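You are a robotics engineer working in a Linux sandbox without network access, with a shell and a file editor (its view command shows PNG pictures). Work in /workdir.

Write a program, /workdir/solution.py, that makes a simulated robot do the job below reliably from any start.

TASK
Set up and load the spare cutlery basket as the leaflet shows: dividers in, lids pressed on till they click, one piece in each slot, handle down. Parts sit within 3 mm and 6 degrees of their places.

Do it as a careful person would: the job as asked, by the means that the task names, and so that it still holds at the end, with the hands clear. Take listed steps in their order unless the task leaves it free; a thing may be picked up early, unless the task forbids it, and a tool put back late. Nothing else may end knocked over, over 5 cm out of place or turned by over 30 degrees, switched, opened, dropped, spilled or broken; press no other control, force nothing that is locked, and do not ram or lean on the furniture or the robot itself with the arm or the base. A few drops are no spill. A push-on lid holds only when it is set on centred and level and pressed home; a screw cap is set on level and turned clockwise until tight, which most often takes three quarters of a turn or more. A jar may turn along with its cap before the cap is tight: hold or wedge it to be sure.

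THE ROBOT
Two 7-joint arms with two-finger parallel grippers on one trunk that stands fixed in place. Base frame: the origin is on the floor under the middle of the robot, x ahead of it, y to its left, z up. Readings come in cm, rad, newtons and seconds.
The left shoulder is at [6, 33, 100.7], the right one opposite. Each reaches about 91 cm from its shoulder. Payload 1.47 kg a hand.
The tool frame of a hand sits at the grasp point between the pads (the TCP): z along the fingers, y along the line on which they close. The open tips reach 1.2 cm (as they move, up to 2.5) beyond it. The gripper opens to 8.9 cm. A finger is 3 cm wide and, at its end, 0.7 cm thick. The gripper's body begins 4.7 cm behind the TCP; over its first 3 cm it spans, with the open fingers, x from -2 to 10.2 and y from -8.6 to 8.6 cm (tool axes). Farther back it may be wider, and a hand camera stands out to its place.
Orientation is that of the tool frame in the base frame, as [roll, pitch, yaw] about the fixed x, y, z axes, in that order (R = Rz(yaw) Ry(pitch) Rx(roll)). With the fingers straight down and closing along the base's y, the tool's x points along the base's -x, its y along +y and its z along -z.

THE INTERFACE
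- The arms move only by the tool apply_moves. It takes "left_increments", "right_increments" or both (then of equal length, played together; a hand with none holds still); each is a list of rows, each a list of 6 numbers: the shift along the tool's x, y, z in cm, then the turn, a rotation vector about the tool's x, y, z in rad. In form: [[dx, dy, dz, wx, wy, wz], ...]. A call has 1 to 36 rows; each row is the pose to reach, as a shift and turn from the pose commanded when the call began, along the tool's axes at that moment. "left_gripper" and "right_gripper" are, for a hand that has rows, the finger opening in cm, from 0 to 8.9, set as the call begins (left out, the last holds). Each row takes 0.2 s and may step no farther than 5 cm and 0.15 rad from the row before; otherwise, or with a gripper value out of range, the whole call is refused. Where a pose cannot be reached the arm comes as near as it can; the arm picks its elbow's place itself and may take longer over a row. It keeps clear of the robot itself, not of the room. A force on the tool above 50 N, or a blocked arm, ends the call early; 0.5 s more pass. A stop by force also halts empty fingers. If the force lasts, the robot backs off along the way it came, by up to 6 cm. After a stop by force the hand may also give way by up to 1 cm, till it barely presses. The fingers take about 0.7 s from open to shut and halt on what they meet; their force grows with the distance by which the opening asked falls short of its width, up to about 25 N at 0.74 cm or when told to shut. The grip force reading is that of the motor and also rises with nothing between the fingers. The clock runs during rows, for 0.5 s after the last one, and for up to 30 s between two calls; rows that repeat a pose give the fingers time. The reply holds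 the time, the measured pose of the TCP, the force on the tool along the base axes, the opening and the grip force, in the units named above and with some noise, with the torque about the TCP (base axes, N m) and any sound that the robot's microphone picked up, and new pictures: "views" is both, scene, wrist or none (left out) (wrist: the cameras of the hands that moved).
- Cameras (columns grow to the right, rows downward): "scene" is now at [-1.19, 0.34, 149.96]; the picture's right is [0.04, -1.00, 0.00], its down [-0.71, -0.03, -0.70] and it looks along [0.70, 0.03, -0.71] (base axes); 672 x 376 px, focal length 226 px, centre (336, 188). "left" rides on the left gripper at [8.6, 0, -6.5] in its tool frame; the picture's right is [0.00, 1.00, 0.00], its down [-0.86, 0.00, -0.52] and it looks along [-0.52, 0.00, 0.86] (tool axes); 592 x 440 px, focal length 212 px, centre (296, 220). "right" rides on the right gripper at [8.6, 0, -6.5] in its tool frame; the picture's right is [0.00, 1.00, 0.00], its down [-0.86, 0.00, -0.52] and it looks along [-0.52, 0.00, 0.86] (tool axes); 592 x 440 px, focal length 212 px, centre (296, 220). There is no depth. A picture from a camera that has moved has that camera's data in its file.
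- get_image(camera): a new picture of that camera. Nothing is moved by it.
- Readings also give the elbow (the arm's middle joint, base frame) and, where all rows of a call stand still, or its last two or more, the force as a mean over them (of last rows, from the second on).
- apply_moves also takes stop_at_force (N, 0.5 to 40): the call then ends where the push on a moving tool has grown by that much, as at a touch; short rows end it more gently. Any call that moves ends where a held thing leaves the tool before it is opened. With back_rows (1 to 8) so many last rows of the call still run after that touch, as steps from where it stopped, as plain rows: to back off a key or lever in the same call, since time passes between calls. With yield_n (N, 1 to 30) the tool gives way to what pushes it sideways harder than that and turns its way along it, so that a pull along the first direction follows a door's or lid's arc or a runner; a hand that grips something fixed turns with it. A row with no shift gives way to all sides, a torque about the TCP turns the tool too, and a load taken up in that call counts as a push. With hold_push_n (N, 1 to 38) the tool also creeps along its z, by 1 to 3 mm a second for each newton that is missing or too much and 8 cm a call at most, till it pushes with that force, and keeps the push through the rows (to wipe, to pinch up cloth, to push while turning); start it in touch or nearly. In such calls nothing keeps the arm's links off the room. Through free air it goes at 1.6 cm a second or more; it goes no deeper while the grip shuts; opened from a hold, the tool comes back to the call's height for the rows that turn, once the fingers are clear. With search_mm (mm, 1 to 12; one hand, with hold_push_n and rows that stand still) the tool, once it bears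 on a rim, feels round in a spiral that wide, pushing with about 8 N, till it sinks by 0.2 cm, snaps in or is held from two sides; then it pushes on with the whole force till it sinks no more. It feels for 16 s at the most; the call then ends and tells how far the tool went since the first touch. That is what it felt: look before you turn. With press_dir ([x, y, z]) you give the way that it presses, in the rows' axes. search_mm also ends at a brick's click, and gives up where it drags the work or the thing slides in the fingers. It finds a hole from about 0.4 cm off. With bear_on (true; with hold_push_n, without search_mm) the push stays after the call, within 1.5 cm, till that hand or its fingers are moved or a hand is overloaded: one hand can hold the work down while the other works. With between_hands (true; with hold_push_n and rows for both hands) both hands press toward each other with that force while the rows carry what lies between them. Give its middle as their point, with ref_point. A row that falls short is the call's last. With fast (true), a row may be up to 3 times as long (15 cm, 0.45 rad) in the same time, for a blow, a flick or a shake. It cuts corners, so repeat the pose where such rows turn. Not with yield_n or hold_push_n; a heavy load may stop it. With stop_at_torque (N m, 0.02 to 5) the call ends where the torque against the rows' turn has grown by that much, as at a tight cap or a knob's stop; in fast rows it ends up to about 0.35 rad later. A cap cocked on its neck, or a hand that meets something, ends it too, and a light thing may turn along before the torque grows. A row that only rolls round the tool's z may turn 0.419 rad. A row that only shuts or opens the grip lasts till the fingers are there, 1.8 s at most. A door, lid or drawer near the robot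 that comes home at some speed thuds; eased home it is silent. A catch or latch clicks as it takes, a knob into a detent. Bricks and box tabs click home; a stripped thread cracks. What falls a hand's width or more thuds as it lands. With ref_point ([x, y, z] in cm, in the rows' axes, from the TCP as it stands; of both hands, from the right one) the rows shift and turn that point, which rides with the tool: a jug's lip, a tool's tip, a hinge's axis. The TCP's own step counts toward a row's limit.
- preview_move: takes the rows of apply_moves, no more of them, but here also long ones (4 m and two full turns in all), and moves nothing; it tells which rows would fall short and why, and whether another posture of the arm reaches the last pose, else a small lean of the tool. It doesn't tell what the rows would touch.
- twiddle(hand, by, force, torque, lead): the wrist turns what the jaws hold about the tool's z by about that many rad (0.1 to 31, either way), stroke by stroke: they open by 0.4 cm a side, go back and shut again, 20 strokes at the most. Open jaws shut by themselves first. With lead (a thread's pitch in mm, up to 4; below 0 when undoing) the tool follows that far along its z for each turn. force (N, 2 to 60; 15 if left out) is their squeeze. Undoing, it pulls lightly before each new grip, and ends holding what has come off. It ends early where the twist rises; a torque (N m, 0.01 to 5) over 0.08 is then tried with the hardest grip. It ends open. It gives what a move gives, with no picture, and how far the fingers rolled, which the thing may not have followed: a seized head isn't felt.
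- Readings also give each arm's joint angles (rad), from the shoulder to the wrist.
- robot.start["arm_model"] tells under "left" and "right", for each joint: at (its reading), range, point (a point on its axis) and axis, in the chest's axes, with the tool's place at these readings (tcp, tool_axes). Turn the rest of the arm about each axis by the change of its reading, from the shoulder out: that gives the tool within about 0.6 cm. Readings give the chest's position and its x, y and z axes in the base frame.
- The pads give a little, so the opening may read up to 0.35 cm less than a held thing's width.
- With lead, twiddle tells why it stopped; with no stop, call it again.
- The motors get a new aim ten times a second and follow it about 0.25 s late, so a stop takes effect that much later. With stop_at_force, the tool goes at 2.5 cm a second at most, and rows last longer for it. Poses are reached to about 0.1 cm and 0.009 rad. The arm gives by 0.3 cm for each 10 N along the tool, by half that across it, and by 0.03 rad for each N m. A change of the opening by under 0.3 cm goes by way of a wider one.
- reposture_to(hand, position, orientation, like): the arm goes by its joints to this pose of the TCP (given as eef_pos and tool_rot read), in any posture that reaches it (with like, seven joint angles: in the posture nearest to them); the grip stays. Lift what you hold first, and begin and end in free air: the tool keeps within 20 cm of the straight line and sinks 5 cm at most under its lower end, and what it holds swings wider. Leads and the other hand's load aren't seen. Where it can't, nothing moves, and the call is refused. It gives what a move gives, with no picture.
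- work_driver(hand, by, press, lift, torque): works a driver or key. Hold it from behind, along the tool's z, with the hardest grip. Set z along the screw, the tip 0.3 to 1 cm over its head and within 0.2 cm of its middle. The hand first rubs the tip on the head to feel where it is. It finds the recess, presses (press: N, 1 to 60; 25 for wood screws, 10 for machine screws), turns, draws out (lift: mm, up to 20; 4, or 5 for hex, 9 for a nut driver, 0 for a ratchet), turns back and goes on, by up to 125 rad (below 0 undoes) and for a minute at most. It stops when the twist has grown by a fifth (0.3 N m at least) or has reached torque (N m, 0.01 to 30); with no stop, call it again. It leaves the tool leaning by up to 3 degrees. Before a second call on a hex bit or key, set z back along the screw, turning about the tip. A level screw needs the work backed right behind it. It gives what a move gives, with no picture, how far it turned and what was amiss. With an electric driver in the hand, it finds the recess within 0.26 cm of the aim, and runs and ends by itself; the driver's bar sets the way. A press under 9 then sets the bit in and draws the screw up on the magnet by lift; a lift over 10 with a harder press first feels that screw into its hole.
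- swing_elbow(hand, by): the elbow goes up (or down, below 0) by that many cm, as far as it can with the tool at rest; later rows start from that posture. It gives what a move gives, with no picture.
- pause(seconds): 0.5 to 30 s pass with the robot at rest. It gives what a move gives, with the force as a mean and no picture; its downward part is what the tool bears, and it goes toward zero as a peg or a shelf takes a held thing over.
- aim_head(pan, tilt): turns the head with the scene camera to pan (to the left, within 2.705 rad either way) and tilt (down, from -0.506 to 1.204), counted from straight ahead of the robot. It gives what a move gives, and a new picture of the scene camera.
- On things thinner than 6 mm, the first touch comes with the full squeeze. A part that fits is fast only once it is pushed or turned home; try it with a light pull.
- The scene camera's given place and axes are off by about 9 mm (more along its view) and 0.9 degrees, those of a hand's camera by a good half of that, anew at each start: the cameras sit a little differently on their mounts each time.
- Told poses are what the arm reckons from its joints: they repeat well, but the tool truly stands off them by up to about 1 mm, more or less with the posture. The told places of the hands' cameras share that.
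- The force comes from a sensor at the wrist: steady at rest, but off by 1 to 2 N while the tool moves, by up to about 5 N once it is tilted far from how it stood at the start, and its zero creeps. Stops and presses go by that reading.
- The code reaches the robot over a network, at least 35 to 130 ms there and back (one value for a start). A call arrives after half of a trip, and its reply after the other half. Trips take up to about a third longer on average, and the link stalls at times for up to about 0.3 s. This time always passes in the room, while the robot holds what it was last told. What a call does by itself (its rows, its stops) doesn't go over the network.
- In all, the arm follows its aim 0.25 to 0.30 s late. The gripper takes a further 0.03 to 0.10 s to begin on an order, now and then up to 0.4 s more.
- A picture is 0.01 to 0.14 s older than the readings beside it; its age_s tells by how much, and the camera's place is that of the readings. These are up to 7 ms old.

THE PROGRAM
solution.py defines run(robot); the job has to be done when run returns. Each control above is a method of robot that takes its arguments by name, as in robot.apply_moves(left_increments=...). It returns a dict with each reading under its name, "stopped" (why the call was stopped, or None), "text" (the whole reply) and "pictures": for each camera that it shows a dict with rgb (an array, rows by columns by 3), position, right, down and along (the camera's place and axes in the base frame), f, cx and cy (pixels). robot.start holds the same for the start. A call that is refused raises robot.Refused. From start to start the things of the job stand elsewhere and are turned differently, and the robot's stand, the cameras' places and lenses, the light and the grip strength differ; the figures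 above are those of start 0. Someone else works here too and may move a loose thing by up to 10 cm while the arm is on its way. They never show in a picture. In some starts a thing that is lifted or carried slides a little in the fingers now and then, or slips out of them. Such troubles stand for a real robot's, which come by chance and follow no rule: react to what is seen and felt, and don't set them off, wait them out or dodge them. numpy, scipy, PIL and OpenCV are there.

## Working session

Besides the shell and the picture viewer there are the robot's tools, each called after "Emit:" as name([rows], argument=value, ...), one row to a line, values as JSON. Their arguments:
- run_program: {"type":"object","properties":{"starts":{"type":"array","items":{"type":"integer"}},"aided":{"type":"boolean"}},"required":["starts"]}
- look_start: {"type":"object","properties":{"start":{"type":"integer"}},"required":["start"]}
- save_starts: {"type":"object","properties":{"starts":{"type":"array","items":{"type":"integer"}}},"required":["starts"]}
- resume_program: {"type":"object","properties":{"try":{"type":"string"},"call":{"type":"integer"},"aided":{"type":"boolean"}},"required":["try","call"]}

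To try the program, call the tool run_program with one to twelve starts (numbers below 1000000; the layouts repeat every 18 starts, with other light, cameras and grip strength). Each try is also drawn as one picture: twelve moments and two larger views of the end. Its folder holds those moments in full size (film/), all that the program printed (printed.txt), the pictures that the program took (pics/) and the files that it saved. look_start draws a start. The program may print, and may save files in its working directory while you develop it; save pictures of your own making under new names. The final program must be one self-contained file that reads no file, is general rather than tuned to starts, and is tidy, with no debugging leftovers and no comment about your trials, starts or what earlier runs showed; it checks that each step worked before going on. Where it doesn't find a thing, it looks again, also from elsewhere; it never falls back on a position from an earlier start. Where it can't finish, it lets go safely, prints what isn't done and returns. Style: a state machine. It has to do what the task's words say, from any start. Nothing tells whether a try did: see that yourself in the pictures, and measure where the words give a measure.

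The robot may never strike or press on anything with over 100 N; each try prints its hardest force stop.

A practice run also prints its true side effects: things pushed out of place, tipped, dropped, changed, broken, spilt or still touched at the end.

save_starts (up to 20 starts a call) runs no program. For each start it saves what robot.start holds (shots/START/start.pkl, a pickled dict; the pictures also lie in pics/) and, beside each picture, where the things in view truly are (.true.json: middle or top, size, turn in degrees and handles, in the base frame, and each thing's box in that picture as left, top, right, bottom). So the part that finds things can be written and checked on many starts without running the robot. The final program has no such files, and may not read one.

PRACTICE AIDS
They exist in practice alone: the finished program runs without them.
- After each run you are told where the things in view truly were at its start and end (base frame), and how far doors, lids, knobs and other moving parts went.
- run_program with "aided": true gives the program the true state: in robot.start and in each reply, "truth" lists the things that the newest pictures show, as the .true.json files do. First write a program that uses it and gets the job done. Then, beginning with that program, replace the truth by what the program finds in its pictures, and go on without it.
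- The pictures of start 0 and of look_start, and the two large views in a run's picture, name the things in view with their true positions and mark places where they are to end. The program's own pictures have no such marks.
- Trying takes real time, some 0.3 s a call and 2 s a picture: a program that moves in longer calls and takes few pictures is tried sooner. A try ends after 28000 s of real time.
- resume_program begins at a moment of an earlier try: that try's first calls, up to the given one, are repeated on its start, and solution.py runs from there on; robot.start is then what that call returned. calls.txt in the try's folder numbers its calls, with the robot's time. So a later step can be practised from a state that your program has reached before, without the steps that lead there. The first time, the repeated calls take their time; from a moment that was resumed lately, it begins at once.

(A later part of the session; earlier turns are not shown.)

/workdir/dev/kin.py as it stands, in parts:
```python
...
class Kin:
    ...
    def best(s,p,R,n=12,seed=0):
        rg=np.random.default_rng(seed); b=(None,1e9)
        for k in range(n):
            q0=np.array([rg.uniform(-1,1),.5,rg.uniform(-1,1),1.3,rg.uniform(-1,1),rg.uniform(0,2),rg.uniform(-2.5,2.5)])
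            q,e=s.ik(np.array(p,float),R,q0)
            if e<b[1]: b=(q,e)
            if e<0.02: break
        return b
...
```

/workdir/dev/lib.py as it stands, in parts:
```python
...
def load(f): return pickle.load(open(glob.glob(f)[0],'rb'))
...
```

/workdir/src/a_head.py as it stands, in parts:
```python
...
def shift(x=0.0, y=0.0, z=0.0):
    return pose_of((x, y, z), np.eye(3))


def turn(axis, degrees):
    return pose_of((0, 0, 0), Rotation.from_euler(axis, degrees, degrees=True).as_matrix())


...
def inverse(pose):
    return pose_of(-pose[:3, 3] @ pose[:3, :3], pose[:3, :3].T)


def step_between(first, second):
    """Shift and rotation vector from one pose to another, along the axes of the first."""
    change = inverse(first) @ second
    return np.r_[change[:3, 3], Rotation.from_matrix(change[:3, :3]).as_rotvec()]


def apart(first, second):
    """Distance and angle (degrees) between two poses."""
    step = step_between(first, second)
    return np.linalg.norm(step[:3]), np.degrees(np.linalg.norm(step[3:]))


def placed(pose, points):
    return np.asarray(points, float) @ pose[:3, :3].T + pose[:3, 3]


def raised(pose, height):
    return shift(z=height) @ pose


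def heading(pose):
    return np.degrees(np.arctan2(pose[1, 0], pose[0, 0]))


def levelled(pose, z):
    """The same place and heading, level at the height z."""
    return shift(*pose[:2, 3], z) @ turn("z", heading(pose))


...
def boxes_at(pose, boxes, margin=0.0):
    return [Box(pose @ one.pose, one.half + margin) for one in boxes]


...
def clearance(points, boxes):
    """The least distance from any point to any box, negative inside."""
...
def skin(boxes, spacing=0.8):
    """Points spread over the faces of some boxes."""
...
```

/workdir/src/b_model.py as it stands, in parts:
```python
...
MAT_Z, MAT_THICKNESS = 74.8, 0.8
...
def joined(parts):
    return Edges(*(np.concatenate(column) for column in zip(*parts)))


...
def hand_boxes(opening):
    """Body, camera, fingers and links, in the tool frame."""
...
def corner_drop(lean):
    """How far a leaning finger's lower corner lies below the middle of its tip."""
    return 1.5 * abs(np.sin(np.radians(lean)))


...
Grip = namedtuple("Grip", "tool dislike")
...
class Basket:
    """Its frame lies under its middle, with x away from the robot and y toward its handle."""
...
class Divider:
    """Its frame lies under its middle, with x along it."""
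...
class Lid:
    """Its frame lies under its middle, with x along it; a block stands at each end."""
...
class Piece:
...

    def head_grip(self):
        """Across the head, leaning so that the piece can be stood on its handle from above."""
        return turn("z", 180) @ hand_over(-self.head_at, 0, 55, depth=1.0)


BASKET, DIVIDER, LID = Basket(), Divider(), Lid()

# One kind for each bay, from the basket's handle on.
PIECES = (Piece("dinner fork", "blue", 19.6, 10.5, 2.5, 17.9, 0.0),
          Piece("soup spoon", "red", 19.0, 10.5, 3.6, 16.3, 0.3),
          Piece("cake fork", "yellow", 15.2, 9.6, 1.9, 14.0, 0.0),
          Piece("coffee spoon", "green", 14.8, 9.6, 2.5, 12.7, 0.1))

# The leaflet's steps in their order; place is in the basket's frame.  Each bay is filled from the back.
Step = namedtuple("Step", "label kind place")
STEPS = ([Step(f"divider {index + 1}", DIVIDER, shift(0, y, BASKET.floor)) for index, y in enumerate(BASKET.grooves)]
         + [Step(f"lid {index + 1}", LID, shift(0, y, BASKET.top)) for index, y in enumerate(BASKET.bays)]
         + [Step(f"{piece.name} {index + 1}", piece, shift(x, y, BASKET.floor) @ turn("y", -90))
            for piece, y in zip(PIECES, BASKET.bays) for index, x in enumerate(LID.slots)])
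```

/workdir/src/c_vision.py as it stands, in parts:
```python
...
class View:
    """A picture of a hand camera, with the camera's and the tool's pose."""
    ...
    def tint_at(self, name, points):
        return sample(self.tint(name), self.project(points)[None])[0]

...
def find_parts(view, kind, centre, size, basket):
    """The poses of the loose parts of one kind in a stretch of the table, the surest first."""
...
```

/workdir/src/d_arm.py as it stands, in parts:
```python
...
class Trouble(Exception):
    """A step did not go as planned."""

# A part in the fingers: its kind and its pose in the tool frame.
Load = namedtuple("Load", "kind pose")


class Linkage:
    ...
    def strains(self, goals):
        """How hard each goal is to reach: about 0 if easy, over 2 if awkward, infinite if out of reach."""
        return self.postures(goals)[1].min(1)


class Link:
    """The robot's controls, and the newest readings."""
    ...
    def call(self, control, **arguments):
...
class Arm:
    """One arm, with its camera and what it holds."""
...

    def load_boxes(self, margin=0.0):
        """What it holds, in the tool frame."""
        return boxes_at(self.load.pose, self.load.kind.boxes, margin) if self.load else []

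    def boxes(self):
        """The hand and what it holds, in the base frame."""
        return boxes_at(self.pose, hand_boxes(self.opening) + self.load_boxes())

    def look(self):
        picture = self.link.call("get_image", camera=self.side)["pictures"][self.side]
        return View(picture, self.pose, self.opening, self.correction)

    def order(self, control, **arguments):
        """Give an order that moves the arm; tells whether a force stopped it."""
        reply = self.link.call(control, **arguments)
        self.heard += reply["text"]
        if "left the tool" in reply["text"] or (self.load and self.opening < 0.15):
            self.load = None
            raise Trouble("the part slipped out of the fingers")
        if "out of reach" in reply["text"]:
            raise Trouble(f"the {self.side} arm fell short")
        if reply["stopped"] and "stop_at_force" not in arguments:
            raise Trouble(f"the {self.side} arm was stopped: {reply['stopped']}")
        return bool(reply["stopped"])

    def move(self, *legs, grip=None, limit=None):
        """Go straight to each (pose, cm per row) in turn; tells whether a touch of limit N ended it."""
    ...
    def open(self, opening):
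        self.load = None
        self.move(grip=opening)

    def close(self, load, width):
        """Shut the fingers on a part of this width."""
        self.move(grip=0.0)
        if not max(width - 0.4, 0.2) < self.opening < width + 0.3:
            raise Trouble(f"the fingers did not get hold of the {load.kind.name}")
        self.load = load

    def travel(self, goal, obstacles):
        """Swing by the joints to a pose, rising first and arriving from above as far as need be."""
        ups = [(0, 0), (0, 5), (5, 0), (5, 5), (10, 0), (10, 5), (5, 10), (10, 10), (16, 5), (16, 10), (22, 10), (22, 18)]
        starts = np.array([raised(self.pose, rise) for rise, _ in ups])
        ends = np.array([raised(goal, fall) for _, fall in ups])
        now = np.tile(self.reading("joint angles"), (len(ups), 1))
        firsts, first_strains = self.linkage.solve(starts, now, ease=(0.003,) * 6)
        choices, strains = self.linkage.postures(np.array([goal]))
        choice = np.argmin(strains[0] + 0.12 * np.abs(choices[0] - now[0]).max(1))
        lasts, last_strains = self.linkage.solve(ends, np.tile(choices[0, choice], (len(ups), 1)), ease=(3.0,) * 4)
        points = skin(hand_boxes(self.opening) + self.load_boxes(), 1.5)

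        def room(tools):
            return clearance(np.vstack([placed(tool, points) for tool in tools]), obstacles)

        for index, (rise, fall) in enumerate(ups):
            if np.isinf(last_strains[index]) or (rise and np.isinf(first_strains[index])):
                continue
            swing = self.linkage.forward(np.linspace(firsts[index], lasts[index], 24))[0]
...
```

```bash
    im=Image.fromarray(view.rgb.astype(np.uint8)).resize((592*scale,440*scale),Image.BICUBIC); dr=ImageDraw.Draw(im)
    for pose,shape in items:
        e=shape.edges(placed(inverse(pose),view.camera[:3,3])); uv=(view.project(placed(pose,e.points))+.5)*scale
        for u,v in uv: dr.rectangle([u-.5,v-.5,u+.5,v+.5],fill=(255,0,255))
        P,px,n,_=match_edges(view,view.camera,pose,shape,screens,1.3)
        for u,v in (px+.5)*scale: dr.rectangle([u-.5,v-.5,u+.5,v+.5],fill=(0,255,0))
    if crop: im=im.crop(tuple(int(c*scale) for c in crop))
    ImageDraw.Draw(im).text((3,3),label,fill=(255,255,0)); return im
def linkages(i=6):
    s=load(f'/workdir/shots/{i}/start.pkl'); ch=pose_of(s['chest position'],np.transpose(s['chest axes']))
    return {h:Linkage(s['arm_model'][h],ch) for h in ('left','right')}
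E
cat > dev/t6.py <<'E'
from lib import *
L=linkages()
t=time.time()
for X0,Y0 in ((43,-5.5),(48,4.5),(48,-15.5),(53,-.5),(58,-.5),(63,-5.5),(63,4.5),(68,0)):
    B=shift(X0+16.2,Y0-1.95,MAT_Z)
    print(X0,Y0)
    for h in L:
        o=[]
        for st in STEPS:
            if st.kind in PIECES: G=[st.kind.head_grip()]
            else: G=[g.tool for g in st.kind.grips(None)]
            s=L[h].strains(np.array([raised(B@st.place@g,u) for g in G for u in (0,10)])).reshape(-1,2).max(1)
            o.append(('%.1f'%s.min())+('' if len(G)==1 else '/%d'%s.argmin()))
        print('  ',h[0],*o)
print(time.time()-t)
# release heights
for k,st in enumerate(STEPS):
    if st.kind in PIECES:
        obs=[b for s in STEPS[7:k] for b in boxes_at(s.place,s.kind.boxes)]
        P=skin(hand_boxes(st.kind.head_width+.9),.4)
        print(st.label,[round(float(clearance(placed(raised(st.place@st.kind.head_grip(),u),P),obs)),2) for u in np.arange(0,4.1,.5)])
E
python3 dev/t6.py
```

```text
43 -5.5
   l 0.0/0 0.0/0 0.0/0 0.0/2 0.0/2 0.0/2 0.0/0 0.1 0.1 0.1 0.1 0.1 0.1 0.1 0.1 0.1 0.1 0.1 0.1
   r 0.0/0 0.0/0 0.0/0 0.0/2 0.0/2 0.0/2 0.0/2 0.1 0.1 0.1 0.1 0.1 0.1 0.1 0.1 0.1 0.1 0.1 0.1
48 4.5
   l 0.0/0 0.0/0 0.0/0 0.0/2 0.0/2 0.0/2 0.0/2 0.1 0.1 0.1 0.1 0.1 0.1 0.1 0.1 0.1 0.1 0.1 0.1
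   r 0.0/0 0.0/0 0.0/0 0.0/0 0.0/2 0.0/2 0.0/2 0.1 0.1 0.1 0.1 0.1 0.1 0.1 0.1 0.1 0.1 0.1 0.1
48 -15.5
   l 0.0/1 0.1/1 inf/0 0.0/2 0.0/0 0.0/1 inf/0 0.1 0.1 0.1 0.6 0.1 0.1 inf 2.2 0.4 inf inf inf
   r 0.0/0 0.0/0 0.0/0 0.0/2 0.0/2 0.0/2 0.0/2 0.1 0.1 0.1 0.1 0.1 0.1 0.2 0.2 0.1 0.3 0.9 0.4
53 -0.5
   l 0.0/0 0.0/0 0.0/1 0.0/2 0.0/2 0.0/0 0.0/0 0.1 0.1 0.1 0.1 0.1 0.1 0.1 0.1 0.1 1.0 0.1 0.1
   r 0.0/1 0.0/0 0.0/0 0.0/0 0.0/2 0.0/2 0.0/2 0.2 0.1 0.1 0.1 0.1 0.1 0.1 0.1 0.1 0.1 0.1 0.1
58 -0.5
   l 0.0/1 0.0/1 0.4/1 0.0/2 0.0/0 0.0/0 0.0/1 0.1 0.1 0.1 0.2 0.1 0.1 1.9 0.2 0.1 inf inf 0.4
   r 0.0/1 0.0/1 0.0/0 0.0/0 0.0/0 0.0/2 0.0/2 inf 0.9 0.1 0.3 0.1 0.1 0.1 0.1 0.1 0.1 0.1 0.1
63 -5.5
   l 0.6/1 inf/0 inf/0 0.0/0 0.0/1 1.0/1 inf/0 inf 0.9 0.1 inf inf 0.7 inf inf inf inf inf inf
   r 0.1/1 0.0/1 0.0/1 0.0/1 0.0/0 0.0/0 0.0/0 inf inf 0.3 2.3 0.2 0.1 0.2 0.1 0.1 0.2 0.1 0.1
63 4.5
   l 0.0/1 0.0/1 1.5/1 0.0/0 0.0/0 0.0/1 0.0/1 0.6 0.1 0.1 1.7 0.1 0.1 inf 0.8 0.1 inf inf 0.8
   r inf/0 0.9/1 0.0/1 1.7/1 0.0/1 0.0/1 0.0/0 inf inf inf inf inf 1.2 inf 0.5 0.1 0.6 0.1 0.1
68 0
   l inf/0 inf/0 inf/0 0.0/1 0.1/1 2.0/1 inf/0 inf inf 0.5 inf inf inf inf inf inf inf inf inf
   r inf/0 inf/0 0.9/1 inf/0 0.3/1 0.0/1 0.0/1 inf inf inf inf inf inf inf inf 0.4 inf 0.7 0.1
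7.088111400604248
dinner fork 1 [99.0, 99.0, 99.0, 99.0, 99.0, 99.0, 99.0, 99.0, 99.0]
dinner fork 2 [0.87, 0.87, 0.87, 0.87, 0.87, 0.99, 1.31, 1.71, 2.1]
dinner fork 3 [0.87, 0.87, 0.87, 0.87, 0.87, 0.99, 1.31, 1.71, 2.1]
soup spoon 1 [-0.28, -0.31, -0.12, 0.38, 0.88, 1.1, 1.1, 1.1, 1.12]
soup spoon 2 [-0.28, -0.31, -0.12, 0.38, 0.88, 1.09, 1.1, 1.1, 1.12]
soup spoon 3 [0.65, 0.92, 0.92, 0.92, 0.93, 1.09, 1.1, 1.1, 1.12]
cake fork 1 [-0.35, -0.36, -0.31, -0.1, 0.06, 0.53, 0.53, 0.77, 1.18]
cake fork 2 [-0.35, -0.36, -0.31, -0.1, 0.06, 0.53, 0.53, 0.77, 1.18]
cake fork 3 [0.45, 0.45, 0.69, 0.7, 0.89, 1.24, 1.4, 1.4, 1.4]
coffee spoon 1 [0.45, 0.46, 0.74, 1.18, 1.65, 1.95, 1.95, 1.98, 2.08]
coffee spoon 2 [0.45, 0.46, 0.74, 0.87, 1.05, 1.16, 1.3, 1.58, 1.94]
coffee spoon 3 [0.87, 0.87, 0.87, 0.87, 1.05, 1.16, 1.3, 1.58, 1.94]
```

```bash
cd /workdir && python3 - <<'E'
s=open('src/b_model.py').read()
s=s.replace('''    def head_grip(self):
        """Across the head, leaning so that the piece can be stood on its handle from above."""
        return turn("z", 180) @ hand_over(-self.head_at, 0, 55, depth=1.0)
''','''    def head_grips(self):
        """Across the head, leaning so that the piece can be stood on its handle from above."""
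        return [Grip(turn("z", 180) @ hand_over(-self.head_at, 0, lean, depth=1.0), dislike)
                for lean, dislike in ((55, 0.0), (45, 0.5), (37, 1.2))]
''')
s=s.replace('''BASKET, DIVIDER, LID = Basket(), Divider(), Lid()
''','''BASKET, DIVIDER, LID = Basket(), Divider(), Lid()


class Assembly:
    """The basket with lids on it, at these poses in its frame."""

    tint = "grey"

    def __init__(self, lids):
        self.boxes = BASKET.boxes + [one for lid in lids for one in boxes_at(lid, LID.boxes)]
        flat = LID.edges(None)
        self.all = joined([BASKET.rim] + [flat._replace(points=placed(lid, flat.points)) for lid in lids])

    def edges(self, eye):
        return self.all

''')
open('src/b_model.py','w').write(s)
s=open('src/d_arm.py').read()
s=s.replace('''# A part in the fingers: its kind and its pose in the tool frame.
Load = namedtuple("Load", "kind pose")
''','''class Part:
    """One part: its kind, and its pose on the table or, while it is held, in the tool frame."""

    def __init__(self, kind, pose):
        self.kind, self.pose = kind, pose

    def boxes(self, frame=np.eye(4), margin=0.0):
        return boxes_at(frame @ self.pose, self.kind.boxes, margin)
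''')
s=s.replace('''    def load_boxes(self, margin=0.0):
        """What it holds, in the tool frame."""
        return boxes_at(self.load.pose, self.load.kind.boxes, margin) if self.load else []

    def boxes(self):
        """The hand and what it holds, in the base frame."""
        return boxes_at(self.pose, hand_boxes(self.opening) + self.load_boxes())
''','''    def boxes(self):
        """The hand and what it holds, in the tool frame."""
        return hand_boxes(self.opening) + (self.load.boxes() if self.load else [])

    def holding_at(self, pose):
        """The tool's pose that brings the load to this pose."""
        return pose @ inverse(self.load.pose)
''')
s=s.replace("points = skin(hand_boxes(self.opening) + self.load_boxes(), 1.5)","points = skin(self.boxes(), 1.5)")
s=s.replace('''        self.load = None
        self.move(grip=opening)
''','''        self.load = None
        if abs(self.opening - opening) > 0.3:
            self.move(grip=opening)
''')
open('src/d_arm.py','w').write(s)
E
cat > src/e_bench.py <<'E'
# ---------------------------------------------------------------- what is known of the table

TABLE = box((25, 130), (-90, 90), (MAT_Z - 10, MAT_Z))
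# The room that the leaflet may take up, in the frame of the basket as first found.
LEAFLET = box((10.5, 45), (-35, 35), (0, 27))


def camera_at(place, way, lean):
    """The tool's pose that puts its camera at a place, toward the heading way and leaning that way."""
    return shift(*place) @ turn("z", way) @ hand_over(0, 0, lean, depth=0) @ shift(-8.6, 0, 6.5)


def middle_of(part):
    return placed(part.pose, part.kind.boxes[0].pose[:3, 3])


def settled(pose):
    """A part's measured pose, taken as level unless it clearly tilts."""
    return pose if pose[2, 2] < np.cos(np.radians(3.5)) else levelled(pose, pose[2, 3])


class Bench:
    """The basket, the parts that are in it and those that are loose, as last seen."""

    def __init__(self):
        self.basket = self.home = self.front = None
        self.loose, self.holders, self.fitted = [], [], []

    def obstacles(self, but=None):
        """Everything on the table but one loose part."""
        if self.basket is None:
            return [box((25, 130), (-90, 90), (MAT_Z, MAT_Z + 12))]
        boxes = self.holders + boxes_at(self.home, [LEAFLET]) + boxes_at(self.basket, BASKET.body)
        boxes += [one for part in self.fitted for one in part.boxes(self.basket)]
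        return boxes + [one for part in self.loose if part is not but for one in part.boxes()]

    def note_loose(self, parts):
        """Take these for the loose parts; the first ones seen also tell where the stands and rails are."""
        self.loose = sorted(parts, key=lambda part: -part.pose[1, 3])
        if self.front is None:
            self.holders = [one for part in parts for one in boxes_at(settled(part.pose), part.kind.holder)]
            dividers = [part.pose[:3, 3] for part in parts if part.kind is DIVIDER]
            self.front = shift(*np.median(dividers or [placed(self.basket, (-16, 0, 0))], axis=0))

    def standing(self, frame):
        """The boxes of the cutlery that stands in the basket."""
        return [one for part in self.fitted if part.kind in PIECES for one in part.boxes(frame)]

    def sight_basket(self, view, screens=()):
        """The basket's pose as this picture shows it."""
        assembly = Assembly([part.pose for part in self.fitted if part.kind is LID])
        screens = list(screens) + self.standing(self.basket)
        fit = refine([view], self.basket, assembly, (0.5, 0.5, 0.15, 0.3, 0.3, 2), screens, 10.0, shift(z=BASKET.top))
        if fit.share < 0.5:
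            raise Trouble("the basket is not where it was")
        self.basket = levelled(fit.pose @ shift(z=BASKET.top), MAT_Z)
        return levelled(fit.pose @ shift(z=BASKET.top), fit.pose[2, 3])


def crowding(points, obstacles, wanted):
    """A cost for points that come nearer to something than wanted; infinite where they touch."""
    room = clearance(points, obstacles)
    return 3 * max(1 - room / wanted, 0) if room > 0 else np.inf


def reach_costs(arm, tools, rise):
    """The arm's strain at each tool pose and that much above it, whichever is more."""
    goals = np.array([(tool, raised(tool, rise)) for tool in tools])
    return arm.linkage.strains(goals.reshape(-1, 4, 4)).reshape(-1, 2).max(1)


def grip_costs(arm, pose, grips):
    """How well the arm can hold a part at this pose with each grip."""
    return reach_costs(arm, [pose @ grip.tool for grip in grips], 10) + [grip.dislike for grip in grips]


def cheapest(options, costs, aim):
    if not np.isfinite(costs).any():
        raise Trouble(f"there is no way to {aim}")
    return options[int(np.argmin(costs))]


E
cat > src/f_job.py <<'E'
# ---------------------------------------------------------------- the job

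class State(Enum):
    FIND_BASKET = auto()
    CALIBRATE = auto()
    SEARCH = auto()
    CHOOSE = auto()
    PICK = auto()
    RELAY = auto()
    INSERT_DIVIDER = auto()
    SET_LID = auto()
    PRESS_LID = auto()
    HAND_OVER = auto()
    INSERT_PIECE = auto()
    RECOVER = auto()
    FINISH = auto()
    DONE = auto()


# Which arm takes which loose part, by which end and grip, and whether only to pass it to the other arm.
Plan = namedtuple("Plan", "arm part flip grip relay")

MOST_TROUBLES = 5


class Job:
    """The state machine.  Each state has a method of its name, which gives the next state."""

    def __init__(self, robot):
        link = Link(robot)
        self.arms = [Arm(link, "left"), Arm(link, "right")]
        self.bench, self.todo, self.given_up = Bench(), list(STEPS), []
        self.parked, self.calibrated = [], []
        self.plan = self.arm = None
        self.troubles = self.searches = 0

    def run(self, state=State.FIND_BASKET):
        while state is not State.DONE:
            try:
                state = getattr(self, state.name.lower())()
            except Trouble as trouble:
                print(f"{self.todo[0].label if self.todo else 'at the end'}: {trouble}")
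                self.troubles += 1
                state = State.RECOVER

    # ------------------------------------------------------------ helpers

    @property
    def step(self):
        return self.todo[0]

    def other(self, arm):
        return self.arms[arm is self.arms[0]]

    def go(self, arm, goal):
        """Bring one hand to a pose, with the other out of the way unless it offers a part."""
        other = self.other(arm)
        if not other.load:
            self.park(other)
        self.parked = [side for side in self.parked if side != arm.side]
        arm.travel(goal, [TABLE] + self.bench.obstacles() + boxes_at(other.pose, other.boxes()))

    def park(self, arm):
        if arm.side not in self.parked:
            other = self.other(arm)
            arm.travel(camera_at((40, 40 * arm.sign, MAT_Z + 39), -40 * arm.sign, 15),
                       [TABLE] + self.bench.obstacles() + boxes_at(other.pose, other.boxes()))
            self.parked.append(arm.side)

    def look_from(self, place):
        """A picture straight down from a place, by the hand that gets there best."""
        options = [(arm, camera_at(place, way, 31)) for arm in self.arms for way in (0, -35 * arm.sign)]
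        costs = [arm.linkage.strains(np.array([tool]))[0] + 0.02 * abs(place[1] - 33 * arm.sign)
                 + 0.01 * abs(heading(tool)) for arm, tool in options]
        arm, tool = cheapest(options, costs, "look there")
        arm.open(0.0)
        self.go(arm, tool)
        return arm.look()

    def sight_load(self, arm, views, spread, screens=(), reach=10.0):
        """Measure how the load sits in the fingers; it may have slid, most of all about their pads."""
        kind, pose = arm.load.kind, arm.pose @ arm.load.pose
        pads = shift(*placed(inverse(arm.load.pose), (0, 0, 1.5)))
        fit = refine(views, pose, kind, spread, screens, reach, pads)
        if fit.share < 0.5:
            raise Trouble(f"the {kind.name} does not sit in the fingers as it should")
        arm.load.pose = inverse(arm.pose) @ fit.pose

    def step_done(self, pose):
        self.bench.fitted.append(Part(self.todo.pop(0).kind, pose))
        self.troubles = self.searches = 0
        return State.CHOOSE

    # ------------------------------------------------------------ finding

    def find_basket(self):
        for x, y in ((54, -4), (54, 20), (54, -28), (64, -4), (44, -4)):
            basket = find_basket(self.look_from((x, y, MAT_Z + 40)), (x + 14, y))
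            if basket is not None:
                self.bench.basket = basket
                self.bench.home = basket if self.bench.home is None else self.bench.home
                return State.CALIBRATE
        raise Trouble("the basket is nowhere to be seen")

    def calibrate(self):
        """Each hand looks at the basket's rim from several sides, to learn how its camera sits."""
        for arm in sorted(self.arms, key=lambda arm: arm.side in self.parked):
            if arm.side in self.calibrated:
                continue
            side = arm.sign
            tools = [camera_at(placed(self.bench.basket, (x, y * side, BASKET.top + z)), way * side, lean)
                     for x, y, z, way, lean in ((-5, 2, 20, 0, 31), (-10, 10, 20, -90, 45),
                                                (-15, 4, 15, -170, -35), (-11, 13, 17, 90, -10))]
            arm.open(0.0)
            views = []
            for tool, strain in zip(tools, arm.linkage.strains(np.array(tools))):
                if np.isfinite(strain):
                    self.go(arm, tool)
                    views.append(arm.look())
            arm.correction, fit = calibrate(views, self.bench.basket)
            if len(views) < 2 or fit.share < 0.5:
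                raise Trouble(f"the {arm.side} camera's pictures of the basket do not agree")
            self.bench.basket = levelled(fit.pose, MAT_Z)
            self.calibrated.append(arm.side)
        return State.SEARCH

    def search(self):
        """Look the table over for loose parts, each time from other places."""
        x, z, y = ((-21, 32, 33), (-12, 38, 26), (-26, 27, 38))[self.searches % 3]
        self.searches += 1
        kinds, parts = {step.kind for step in self.todo}, []
        stretches = [(y, 33), (0, 0), (-y, -33)]
        for camera_y, middle_y in stretches[::-1] if "left" in self.parked else stretches:
            view = self.look_from(placed(self.bench.home, (x, camera_y, z)))
            centre, size = placed(self.bench.home, (-8, middle_y, 0))[:2], (24, 26 if middle_y else 16)
            for kind in kinds:
                for pose in find_parts(view, kind, centre, size, self.bench.basket):
                    part = Part(kind, pose)
                    if clearance([middle_of(part)], [one for known in parts for one in known.boxes()]) > 0.6:
                        parts.append(part)
        self.bench.note_loose(parts)
        return State.CHOOSE

    # ------------------------------------------------------------ taking a part

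    def choose(self):
        """Settle the part, arm and grip for the next step."""
        if not self.todo:
            return State.FINISH
        kind, place = self.step.kind, self.bench.basket @ self.step.place
        parts = [part for part in self.bench.loose if part.kind is kind]
        if not parts and self.searches < 3:
            return State.SEARCH
        if not parts:
            raise Trouble(f"no loose {kind.name} is to be seen")
        plans, costs = [], []
        for rank, part in enumerate(parts):
            grips, obstacles = kind.grips(part.pose), self.bench.obstacles(but=part)
            last_grips = kind.head_grips() if kind in PIECES else grips
            for arm in self.arms:
                own, others = (grip_costs(one, place, last_grips) for one in (arm, self.other(arm)))
                direct, relayed = (others.min(), own.min()) if kind in PIECES else (own, others.min())
                for flip in (0,) if kind in PIECES else (0, 180):
                    pose = settled(part.pose) @ turn("z", flip)
                    taking = grip_costs(arm, pose, grips) + rank + [
                        crowding(placed(pose @ grip.tool, skin(hand_boxes(kind.opening))), obstacles, 0.6)
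                        for grip in grips]
                    for relay, finishing in ((False, direct), (True, relayed + 3)):
                        plans += [Plan(arm, part, flip, grip, relay) for grip in range(len(grips))]
                        costs += list(taking + finishing)
            if min(costs) < rank + 4.5:
                break
        self.plan = cheapest(plans, costs, f"take a {kind.name}")
        self.arm = self.plan.arm
        return State.PICK

    def pick(self):
        """Look at the part again from just above, then take it."""
        arm, part, flip, grip, relay = self.plan
        kind, planned = part.kind, settled(part.pose) @ turn("z", flip)
        arm.open(kind.opening)
        self.go(arm, raised(planned @ kind.grips(planned)[grip].tool, 9))
        centre = middle_of(part)
        seen = [Part(kind, pose) for pose in find_parts(arm.look(), kind, centre[:2], (9, 9), self.bench.basket)]
        near = [one for one in seen if np.linalg.norm(middle_of(one) - centre) < 2]
        if not near:
            raise Trouble(f"the {kind.name} is not where it was")
        ends = [settled(near[0].pose) @ turn("z", way) for way in ((0,) if kind in PIECES else (0, 180))]
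        part.pose = min(ends, key=lambda pose: apart(pose, planned)[1])
        if apart(part.pose, planned)[1] > 15:
            return State.CHOOSE
        tool = part.pose @ kind.grips(part.pose)[grip].tool
        arm.move((raised(tool, 3), 3))
        if arm.move((raised(tool, 0.6), 0.5), (tool, 0.2), limit=4):
            if arm.pose[2, 3] > tool[2, 3] + 0.4:
                raise Trouble(f"the fingers met something above the {kind.name}")
            arm.move((raised(arm.pose, 0.08), 1))
        tool = raised(tool, arm.pose[2, 3] - tool[2, 3])
        arm.close(Part(kind, inverse(tool) @ part.pose), kind.width)
        self.bench.loose.remove(part)
        arm.move((raised(tool, 2), 1), (raised(tool, 6), 2.5))
        if relay:
            return State.RELAY
        return {DIVIDER: State.INSERT_DIVIDER, LID: State.SET_LID}.get(kind, State.HAND_OVER)

    def relay(self):
        self.lay_down(self.arm, self.other(self.arm))
        return State.CHOOSE

    def lay_down(self, arm, taker):
        """Set the load on a free spot before the basket, where the taker can pick it up."""
        kind, obstacles = arm.load.kind, self.bench.obstacles()
        if kind in PIECES:
            lying, ways = shift(-kind.length / 2, 0, kind.half_thickness), (90, -90)
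        else:
            lying, ways = np.eye(4), (0, 60, -60)
        spots = [levelled(self.bench.front @ shift(x, y), MAT_Z) @ turn("z", way) @ lying
                 for x in (0, -2.5) for y in range(-24, 25, 6) for way in ways]
        points = skin(hand_boxes(arm.opening + 1.4) + arm.load.boxes())
        costs = np.array([crowding(placed(arm.holding_at(spot), points), obstacles, 1.0) for spot in spots])
        costs += reach_costs(arm, [arm.holding_at(spot) for spot in spots], 6)
        for index in np.flatnonzero(np.isfinite(costs)):
            costs[index] += grip_costs(taker, spots[index], kind.grips(spots[index])).min()
            costs[index] += 0.02 * np.linalg.norm(spots[index][:2, 3] - arm.pose[:2, 3])
        spot = cheapest(spots, costs, f"lay the {kind.name} down")
        tool = arm.holding_at(spot)
        self.go(arm, raised(tool, 6))
        fingers = placed(tool, skin(hand_boxes(arm.opening)))[:, 2].min()
        tool = raised(tool, max(MAT_Z - fingers, 0))
        arm.move((raised(tool, 1.5), 2.5))
        arm.move((raised(tool, 0.6), 0.5), (raised(tool, -1), 0.15), limit=3)
        arm.open(arm.opening + 1.4)
        self.bench.loose.insert(0, Part(kind, spot))
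        arm.move((raised(tool, 8), 3))

    # ------------------------------------------------------------ dividers and lids

    def insert_divider(self):
        arm, place = self.arm, self.step.place
        mouth = BASKET.top - BASKET.floor
        self.go(arm, raised(arm.holding_at(self.bench.basket @ place), mouth + 2))
        for aside in ((0, 0), (0.12, 0), (-0.12, 0), (0, 0.12), (0, -0.12)):
            view = arm.look()
            self.sight_load(arm, [view], (0.4, 0.15, 0.1, 0.1, 0.3, 0.5))
            basket = self.bench.sight_basket(view, arm.load.boxes(arm.pose, 0.15))
            seat = arm.holding_at(basket @ shift(*aside) @ place)
            arm.move((raised(seat, mouth + 0.5), 1))
            if not arm.move((raised(seat, mouth - 1.2), 0.15), limit=4):
                break
            arm.move((raised(seat, mouth + 2), 1))
        else:
            raise Trouble("the divider does not go into its grooves")
        arm.move((raised(seat, 0.6), 0.5), (raised(seat, -0.4), 0.15), limit=6)
        if arm.pose[2, 3] > seat[2, 3] + 0.4:
            raise Trouble("the divider sticks half way")
        arm.open(DIVIDER.opening)
        arm.move((raised(seat, 8), 3))
        view = arm.look()
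        goal = self.bench.sight_basket(view) @ place
        fit = refine([view], goal, DIVIDER, (0.1, 0.3, 0.3, 0.1, 2, 2), reach=4.0, pivot=shift(z=DIVIDER.top))
        if fit.share < 0.4 or apart(fit.pose, goal)[0] > 0.5:
            raise Trouble("the divider is not seen in its grooves")
        return self.step_done(place)

    def set_lid(self):
        arm, place = self.arm, self.step.place
        self.go(arm, raised(arm.holding_at(self.bench.basket @ place), 3))
        for _ in range(3):
            view = arm.look()
            self.sight_load(arm, [view], (0.4, 0.2, 0.3, 1, 5, 1))
            seat = arm.holding_at(self.bench.sight_basket(view, arm.load.boxes(arm.pose, 0.15)) @ place)
            distance, angle = apart(arm.pose, raised(seat, 3))
            if distance < 0.6 and angle < 2.5:
                break
            arm.move((raised(seat, 3), 1))
        arm.move((raised(seat, 1.1), 1))
        arm.move((raised(seat, -0.3), 0.1), limit=5)
        arm.open(LID.opening)
        arm.move((raised(seat, 7), 3))
        return State.PRESS_LID

    def sight_lid(self, arm):
        """The basket's pose, and that of the lid of this step in the basket's frame."""
        view, place = arm.look(), self.step.place
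        basket = self.bench.sight_basket(view, boxes_at(self.bench.basket @ place, LID.boxes, 0.2))
        fit = refine([view], basket @ place, LID, (0.4, 0.4, 0.4, 3, 3, 3))
        if fit.share < 0.5:
            raise Trouble("the lid is not seen on the basket")
        return basket, inverse(basket) @ fit.pose

    def press_lid(self):
        """Press on the lid's middle, beside the slot, till it clicks."""
        arm, place = self.arm, self.step.place
        basket, lid = self.sight_lid(arm)
        if np.linalg.norm((lid - place)[:2, 3]) > 0.35:
            raise Trouble("the lid lies off its place")
        presses = [Grip(hand_over(1.5 * np.cos(np.radians(lean)), LID.top + corner_drop(lean), lean), dislike)
                   for lean, dislike in ((20, 0.0), (30, 0.2), (42, 0.6))]
        tool = basket @ place @ cheapest(presses, grip_costs(arm, basket @ place, presses), "press the lid").tool
        arm.heard = ""
        arm.move((raised(tool, 4), 3), grip=2.6)
        for force in (20, 30):
            arm.move((raised(tool, 0.9), 2))
            arm.move((raised(tool, -1.5), 0.12), limit=force)
            if "snap" in arm.heard or "click" in arm.heard:
                break
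        else:
            raise Trouble("the lid did not click")
        arm.move((raised(tool, 7) @ shift(-5), 3))
        lid = self.sight_lid(arm)[1]
        if apart(lid, place)[0] > 0.35:
            raise Trouble("the lid is not home")
        return self.step_done(shift(*lid[:2, 3], BASKET.top))

    # ------------------------------------------------------------ cutlery

    def hand_over(self):
        """One hand offers the piece level over the mat, and the other takes it by the head."""
        giver, taker = self.arm, self.other(self.arm)
        kind, obstacles = giver.load.kind, [TABLE] + self.bench.obstacles()
        opening, grips = kind.head_width + 1.2, kind.head_grips()
        hand = skin(hand_boxes(opening))
        giving = boxes_at(inverse(giver.load.pose), hand_boxes(kind.opening))
        costs = grip_costs(taker, self.bench.basket @ self.step.place, grips)
        costs += [crowding(placed(grip.tool, hand), giving, 1.5) for grip in grips]
        grip = cheapest(grips, costs, "take the piece over").tool
        offers = [levelled(self.bench.front @ shift(0, y), MAT_Z + 7) @ turn("z", way * taker.sign) @ shift(-9)
                  for y in range(-12, 13, 6) for way in (90, 110)]
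        points = np.vstack([placed(grip, hand), skin(giving)])
        costs = reach_costs(giver, [giver.holding_at(offer) for offer in offers], 5)
        costs += reach_costs(taker, [offer @ grip for offer in offers], 8)
        costs += [crowding(placed(offer, points), obstacles, 2.5) + 0.01 * abs(abs(heading(offer)) - 90)
                  for offer in offers]
        offer = cheapest(offers, costs, "offer the piece")
        self.go(giver, giver.holding_at(offer))
        taker.open(opening)
        self.go(taker, offer @ grip @ shift(z=-5.5))
        hands = [one for arm in self.arms for one in boxes_at(arm.pose, hand_boxes(arm.opening), 0.15)]
        self.sight_load(giver, [taker.look(), giver.look()], (0.4, 0.2, 0.3, 0.5, 4, 0.7), hands)
        piece = giver.pose @ giver.load.pose
        tool = piece @ grip
        taker.move((tool @ shift(z=-3.5), 2))
        if taker.move((tool, 0.5), limit=4):
            raise Trouble("the fingers met the piece's head")
        taker.close(Part(kind, inverse(grip)), kind.head_width)
        giver.open(kind.opening)
        giver.move((raised(giver.pose, 6) @ shift(z=-1), 2.5))
        self.arm = taker
        return State.INSERT_PIECE

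    def insert_piece(self):
        arm, kind, place = self.arm, self.step.kind, self.step.place
        lid_place = next(part.pose for part in self.bench.fitted
                         if part.kind is LID and abs(part.pose[1, 3] - place[1, 3]) < 1)
        slot = shift(place[0, 3], 0, BASKET.floor - BASKET.top) @ turn("y", -90)
        mouth = BASKET.top + LID.top - BASKET.floor
        hover = raised(self.bench.basket @ lid_place @ slot, mouth + 2.4)
        self.go(arm, arm.holding_at(hover @ shift(z=place[0, 3] + 10.5)))
        self.sight_load(arm, [arm.look()], (0.3, 0.15, 0.15, 2, 4, 2), reach=14.0)
        arm.move((arm.holding_at(hover), 2.5))
        for aside in (0, 0.12, -0.12, 0.24, -0.24):
            view = arm.look()
            self.sight_load(arm, [view], (0.15, 0.1, 0.1, 1, 1.5, 1), reach=6.0)
            held = arm.load.boxes(arm.pose, 0.15)
            basket = self.bench.sight_basket(view, held)
            lid = refine([view], basket @ lid_place, LID, (0.1, 0.1, 0.05, 0.1, 0.1, 0.5),
                         held + self.bench.standing(basket), 3.0).pose
            seat = arm.holding_at(lid @ shift(aside) @ slot)
            arm.move((raised(seat, mouth + 0.6), 1))
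            if not arm.move((raised(seat, mouth - 1.0), 0.12), limit=3):
                break
            arm.move((raised(seat, mouth + 2.4), 1))
        else:
            raise Trouble("the handle does not go into its slot")
        opening = kind.head_width + 1.0
        hand, standing = skin(hand_boxes(opening), 0.4), self.bench.standing(basket)
        height = next((height for height in np.arange(0.2, 4, 0.25)
                       if clearance(placed(raised(seat, height), hand), standing) > 0.4), 4.0)
        arm.move((raised(seat, height), 0.5), limit=5)
        if arm.pose[2, 3] > seat[2, 3] + height + 2:
            raise Trouble("the handle sticks in its slot")
        arm.open(opening)
        arm.move((arm.pose @ shift(z=-4), 2), (raised(arm.pose @ shift(z=-6), 2), 2.5))
        view = arm.look()
        piece = self.bench.sight_basket(view) @ lid_place @ slot
        face = [(x, y, kind.half_thickness) for x in mouth + np.array((0.5, 0.75, 1.0)) for y in (-0.3, 0, 0.3)]
        if np.median(view.tint_at(kind.tint, placed(piece, face))) < 8:
            raise Trouble("the piece is not seen in its slot")
        return self.step_done(lid_place @ slot)

    # ------------------------------------------------------------ trouble, and the end

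    def recover(self):
        """Free the hands, then take stock of the table anew."""
        return State.FINISH

    def finish(self):
        if self.troubles > MOST_TROUBLES:
            return State.DONE
        for arm in self.arms:
            if not arm.load:
                self.park(arm)
        undone = [step.label for step in self.given_up + self.todo]
        print("Not done: " + ", ".join(undone) if undone else "The basket is set up and loaded.")
        return State.DONE


def run(robot):
    Job(robot).run()
E
cat > dev/hooks.py <<'E'


# ================================================================ development hooks
import copyreg, glob, pickle, time, traceback, os
np.set_printoptions(suppress=True, linewidth=220, precision=2)
DEV = dict(calls=0, state='', shots=0, truth=[], job=None)
_KINDS = {'basket': BASKET, 'divider': DIVIDER, 'lid': LID, **{p.name: p for p in PIECES}}
def _show(p): return np.round(np.r_[p[:3, 3], Rotation.from_matrix(p[:3, :3]).as_euler('xyz', degrees=True)], 2)
def _pack(o):
    if isinstance(o, (Basket, Divider, Lid, Piece)): return ('K', o.name)
    if isinstance(o, Part): return ('P', o.kind.name, o.pose)
    if isinstance(o, Step): return ('S', o.label)
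    if isinstance(o, Box): return ('B', o.pose, o.half)
    if isinstance(o, Arm): return ('A', o.side)
    if isinstance(o, Plan): return ('N', [_pack(x) for x in o])
    if isinstance(o, list): return ('L', [_pack(x) for x in o])
    return ('V', o)
def _unpack(o, job):
    t = o[0]
    if t == 'K': return _KINDS[o[1]]
    if t == 'P':
        for p in job.bench.loose:
            if p.kind.name == o[1] and np.array_equal(p.pose, o[2]): return p
        return Part(_KINDS[o[1]], o[2])
    if t == 'S': return next(s for s in STEPS if s.label == o[1])
    if t == 'B': return Box(o[1], o[2])
    if t == 'A': return job.arms[o[1] == 'right']
    if t == 'N': return Plan(*[_unpack(x, job) for x in o[1]])
    if t == 'L': return [_unpack(x, job) for x in o[1]]
    return o[1]
def _save(job, state):
    link = job.arms[0].link
    d = dict(state=state, calls=DEV['calls'], time=link.readings['time'], model=link.readings['arm_model'],
             pose=link.readings['left_eef_pos'],
             job={k: _pack(v) for k, v in vars(job).items() if k not in ('arms', 'bench')},
             bench={k: _pack(v) for k, v in vars(job.bench).items()},
             arms=[{k: _pack(v) for k, v in vars(a).items() if k not in ('link', 'linkage')} for a in job.arms])
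    pickle.dump(d, open(f"state_{DEV['calls']:04d}_{state}.pkl", 'wb'))
_call = Link.call
def _logged_call(self, control, **a):
    DEV['calls'] += 1
    r = _call(self, control, **a)
    if 'truth' in r and control == 'get_image': DEV['truth'] = r['truth']
    if control != 'get_image':
        h = a.get('hand') or ('left' if 'left_increments' in a else 'right')
        extra = [l for l in r['text'].split('\n') if not l.startswith(('left_', 'right_', 'chest', 'head', 'time', 'right joints', 'left joints', 'stops so far'))]
        print(f"  {DEV['calls']} t{r['time']:.0f}", h[0], control[:3], len(a.get(h + '_increments', [])) or '', r[h + '_eef_pos'], 'F', r[h + '_wrist_force'],
              'w', r[h + '_gripper_width'], 'q', np.round(r[h + '_joint angles'], 1).tolist(), *[e[:260] for e in extra])
    return r
Link.call = _logged_call
_look = Arm.look
def _logged_look(self):
    picture = self.link.call("get_image", camera=self.side)["pictures"][self.side]
    job = DEV['job']
    name = f"v{DEV['calls']:04d}_{DEV['state']}_{self.side[0]}.pkl"
    other = job.other(self)
    pickle.dump(dict(picture={k: (np.asarray(v, np.uint8) if k == 'rgb' else v) for k, v in picture.items()}, tool=self.pose, opening=self.opening, correction=self.correction, truth=DEV['truth'],
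                     basket=job.bench.basket, load=_pack(self.load), other=(other.pose, other.opening, _pack(other.load)), fitted=_pack(job.bench.fitted),
                     label=job.todo[0].label if job.todo else ''), open(name, 'wb'))
    print('  look', name)
    if job.todo and DEV['state'] not in ('search', 'calibrate', 'find_basket'):
        kind = job.todo[0].kind.name
        for t in DEV['truth']:
            if kind in t['name'] and np.linalg.norm(np.array(t['centre'])[:2] - self.pose[:2, 3]) < 13:
                print('     T', t['name'], t['centre'], t['yaw'], t['tilt'], t['foot_top_z'])
    return View(picture, self.pose, self.opening, self.correction)
Arm.look = _logged_look
_refine = refine
def refine(views, pose, kind, spread, screens=(), reach=8.0, pivot=np.eye(4)):
    fit = _refine(views, pose, kind, spread, screens, reach, pivot)
    if DEV['state'] != 'search':
        d = step_between(pose @ pivot, fit.pose @ pivot)
        mid = placed(fit.pose, ((kind.length / 2 if kind in PIECES else 0), 0, 0))
        print('     fit', getattr(kind, 'name', 'assembly'), 'share %.2f' % fit.share, 'moved', d[:3], np.degrees(d[3:]), 'at', mid, _show(fit.pose)[3:])
    return fit
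_calibrate = calibrate
def calibrate(views, basket):
    c, fit = _calibrate(views, basket)
    print('     calibration', _show(c), 'basket', _show(fit.pose), 'share %.2f' % fit.share, len(views))
    return c, fit
def _wrap(name):
    method = getattr(Job, name)
    def wrapped(self):
        DEV['state'] = name; _save(self, name)
        print(f"== {name} {self.todo[0].label if self.todo else ''} (call {DEV['calls']}, cpu {time.process_time():.0f}, real {time.time() - DEV['t0']:.0f})")
        if STOP and STOP(self, name): return State.DONE
        out = method(self)
        if name == 'search':
            for p in self.bench.loose: print('     loose', p.kind.name, _show(p.pose))
        if name == 'choose' and out is State.PICK:
            print('     plan', self.plan.arm.side, _show(self.plan.part.pose), self.plan[2:])
        return out
    setattr(Job, name, wrapped)
for _s in State:
    if _s is not State.DONE: _wrap(_s.name.lower())
def run(robot):
    DEV['t0'] = time.time()
    state = State.FIND_BASKET
    if 'arm_model' not in robot.start:
        for f in sorted(glob.glob('/workdir/runs/*/state_*.pkl'), reverse=True):
            d = pickle.load(open(f, 'rb'))
            if abs(d['time'] - robot.start['time']) < 0.25 and np.allclose(d['pose'], robot.start['left_eef_pos'], atol=0.06) and d['state'] != 'recover': break
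        else: raise SystemExit('no state')
        print('resuming', f)
        robot.start['arm_model'] = d['model']; DEV['calls'] = d['calls']
        job = Job(robot)
        for k, v in d['bench'].items(): setattr(job.bench, k, _unpack(v, job))
        for k, v in d['job'].items(): setattr(job, k, _unpack(v, job))
        for a, s in zip(job.arms, d['arms']):
            for k, v in s.items(): setattr(a, k, _unpack(v, job))
        state = State[d['state'].upper()]
    else:
        job = Job(robot)
    DEV['job'] = job
    job.run(state)
    print('real', time.time() - DEV['t0'], 'cpu', time.process_time())
E
cat > dev/build.py <<'E'
import sys,glob
text=''.join(open(f).read() for f in sorted(glob.glob('/workdir/src/*.py')))
if len(sys.argv)>1:
    text+=open('/workdir/dev/hooks.py').read()+'\nSTOP = '+(sys.argv[2] if len(sys.argv)>2 else 'None')+'\n'
open('/workdir/solution.py','w').write(text)
compile(text,'solution.py','exec'); print(text.count('\n'),'lines')
E
python3 dev/build.py dev "lambda job,name: name=='choose'"
```

```text
1422 lines
```

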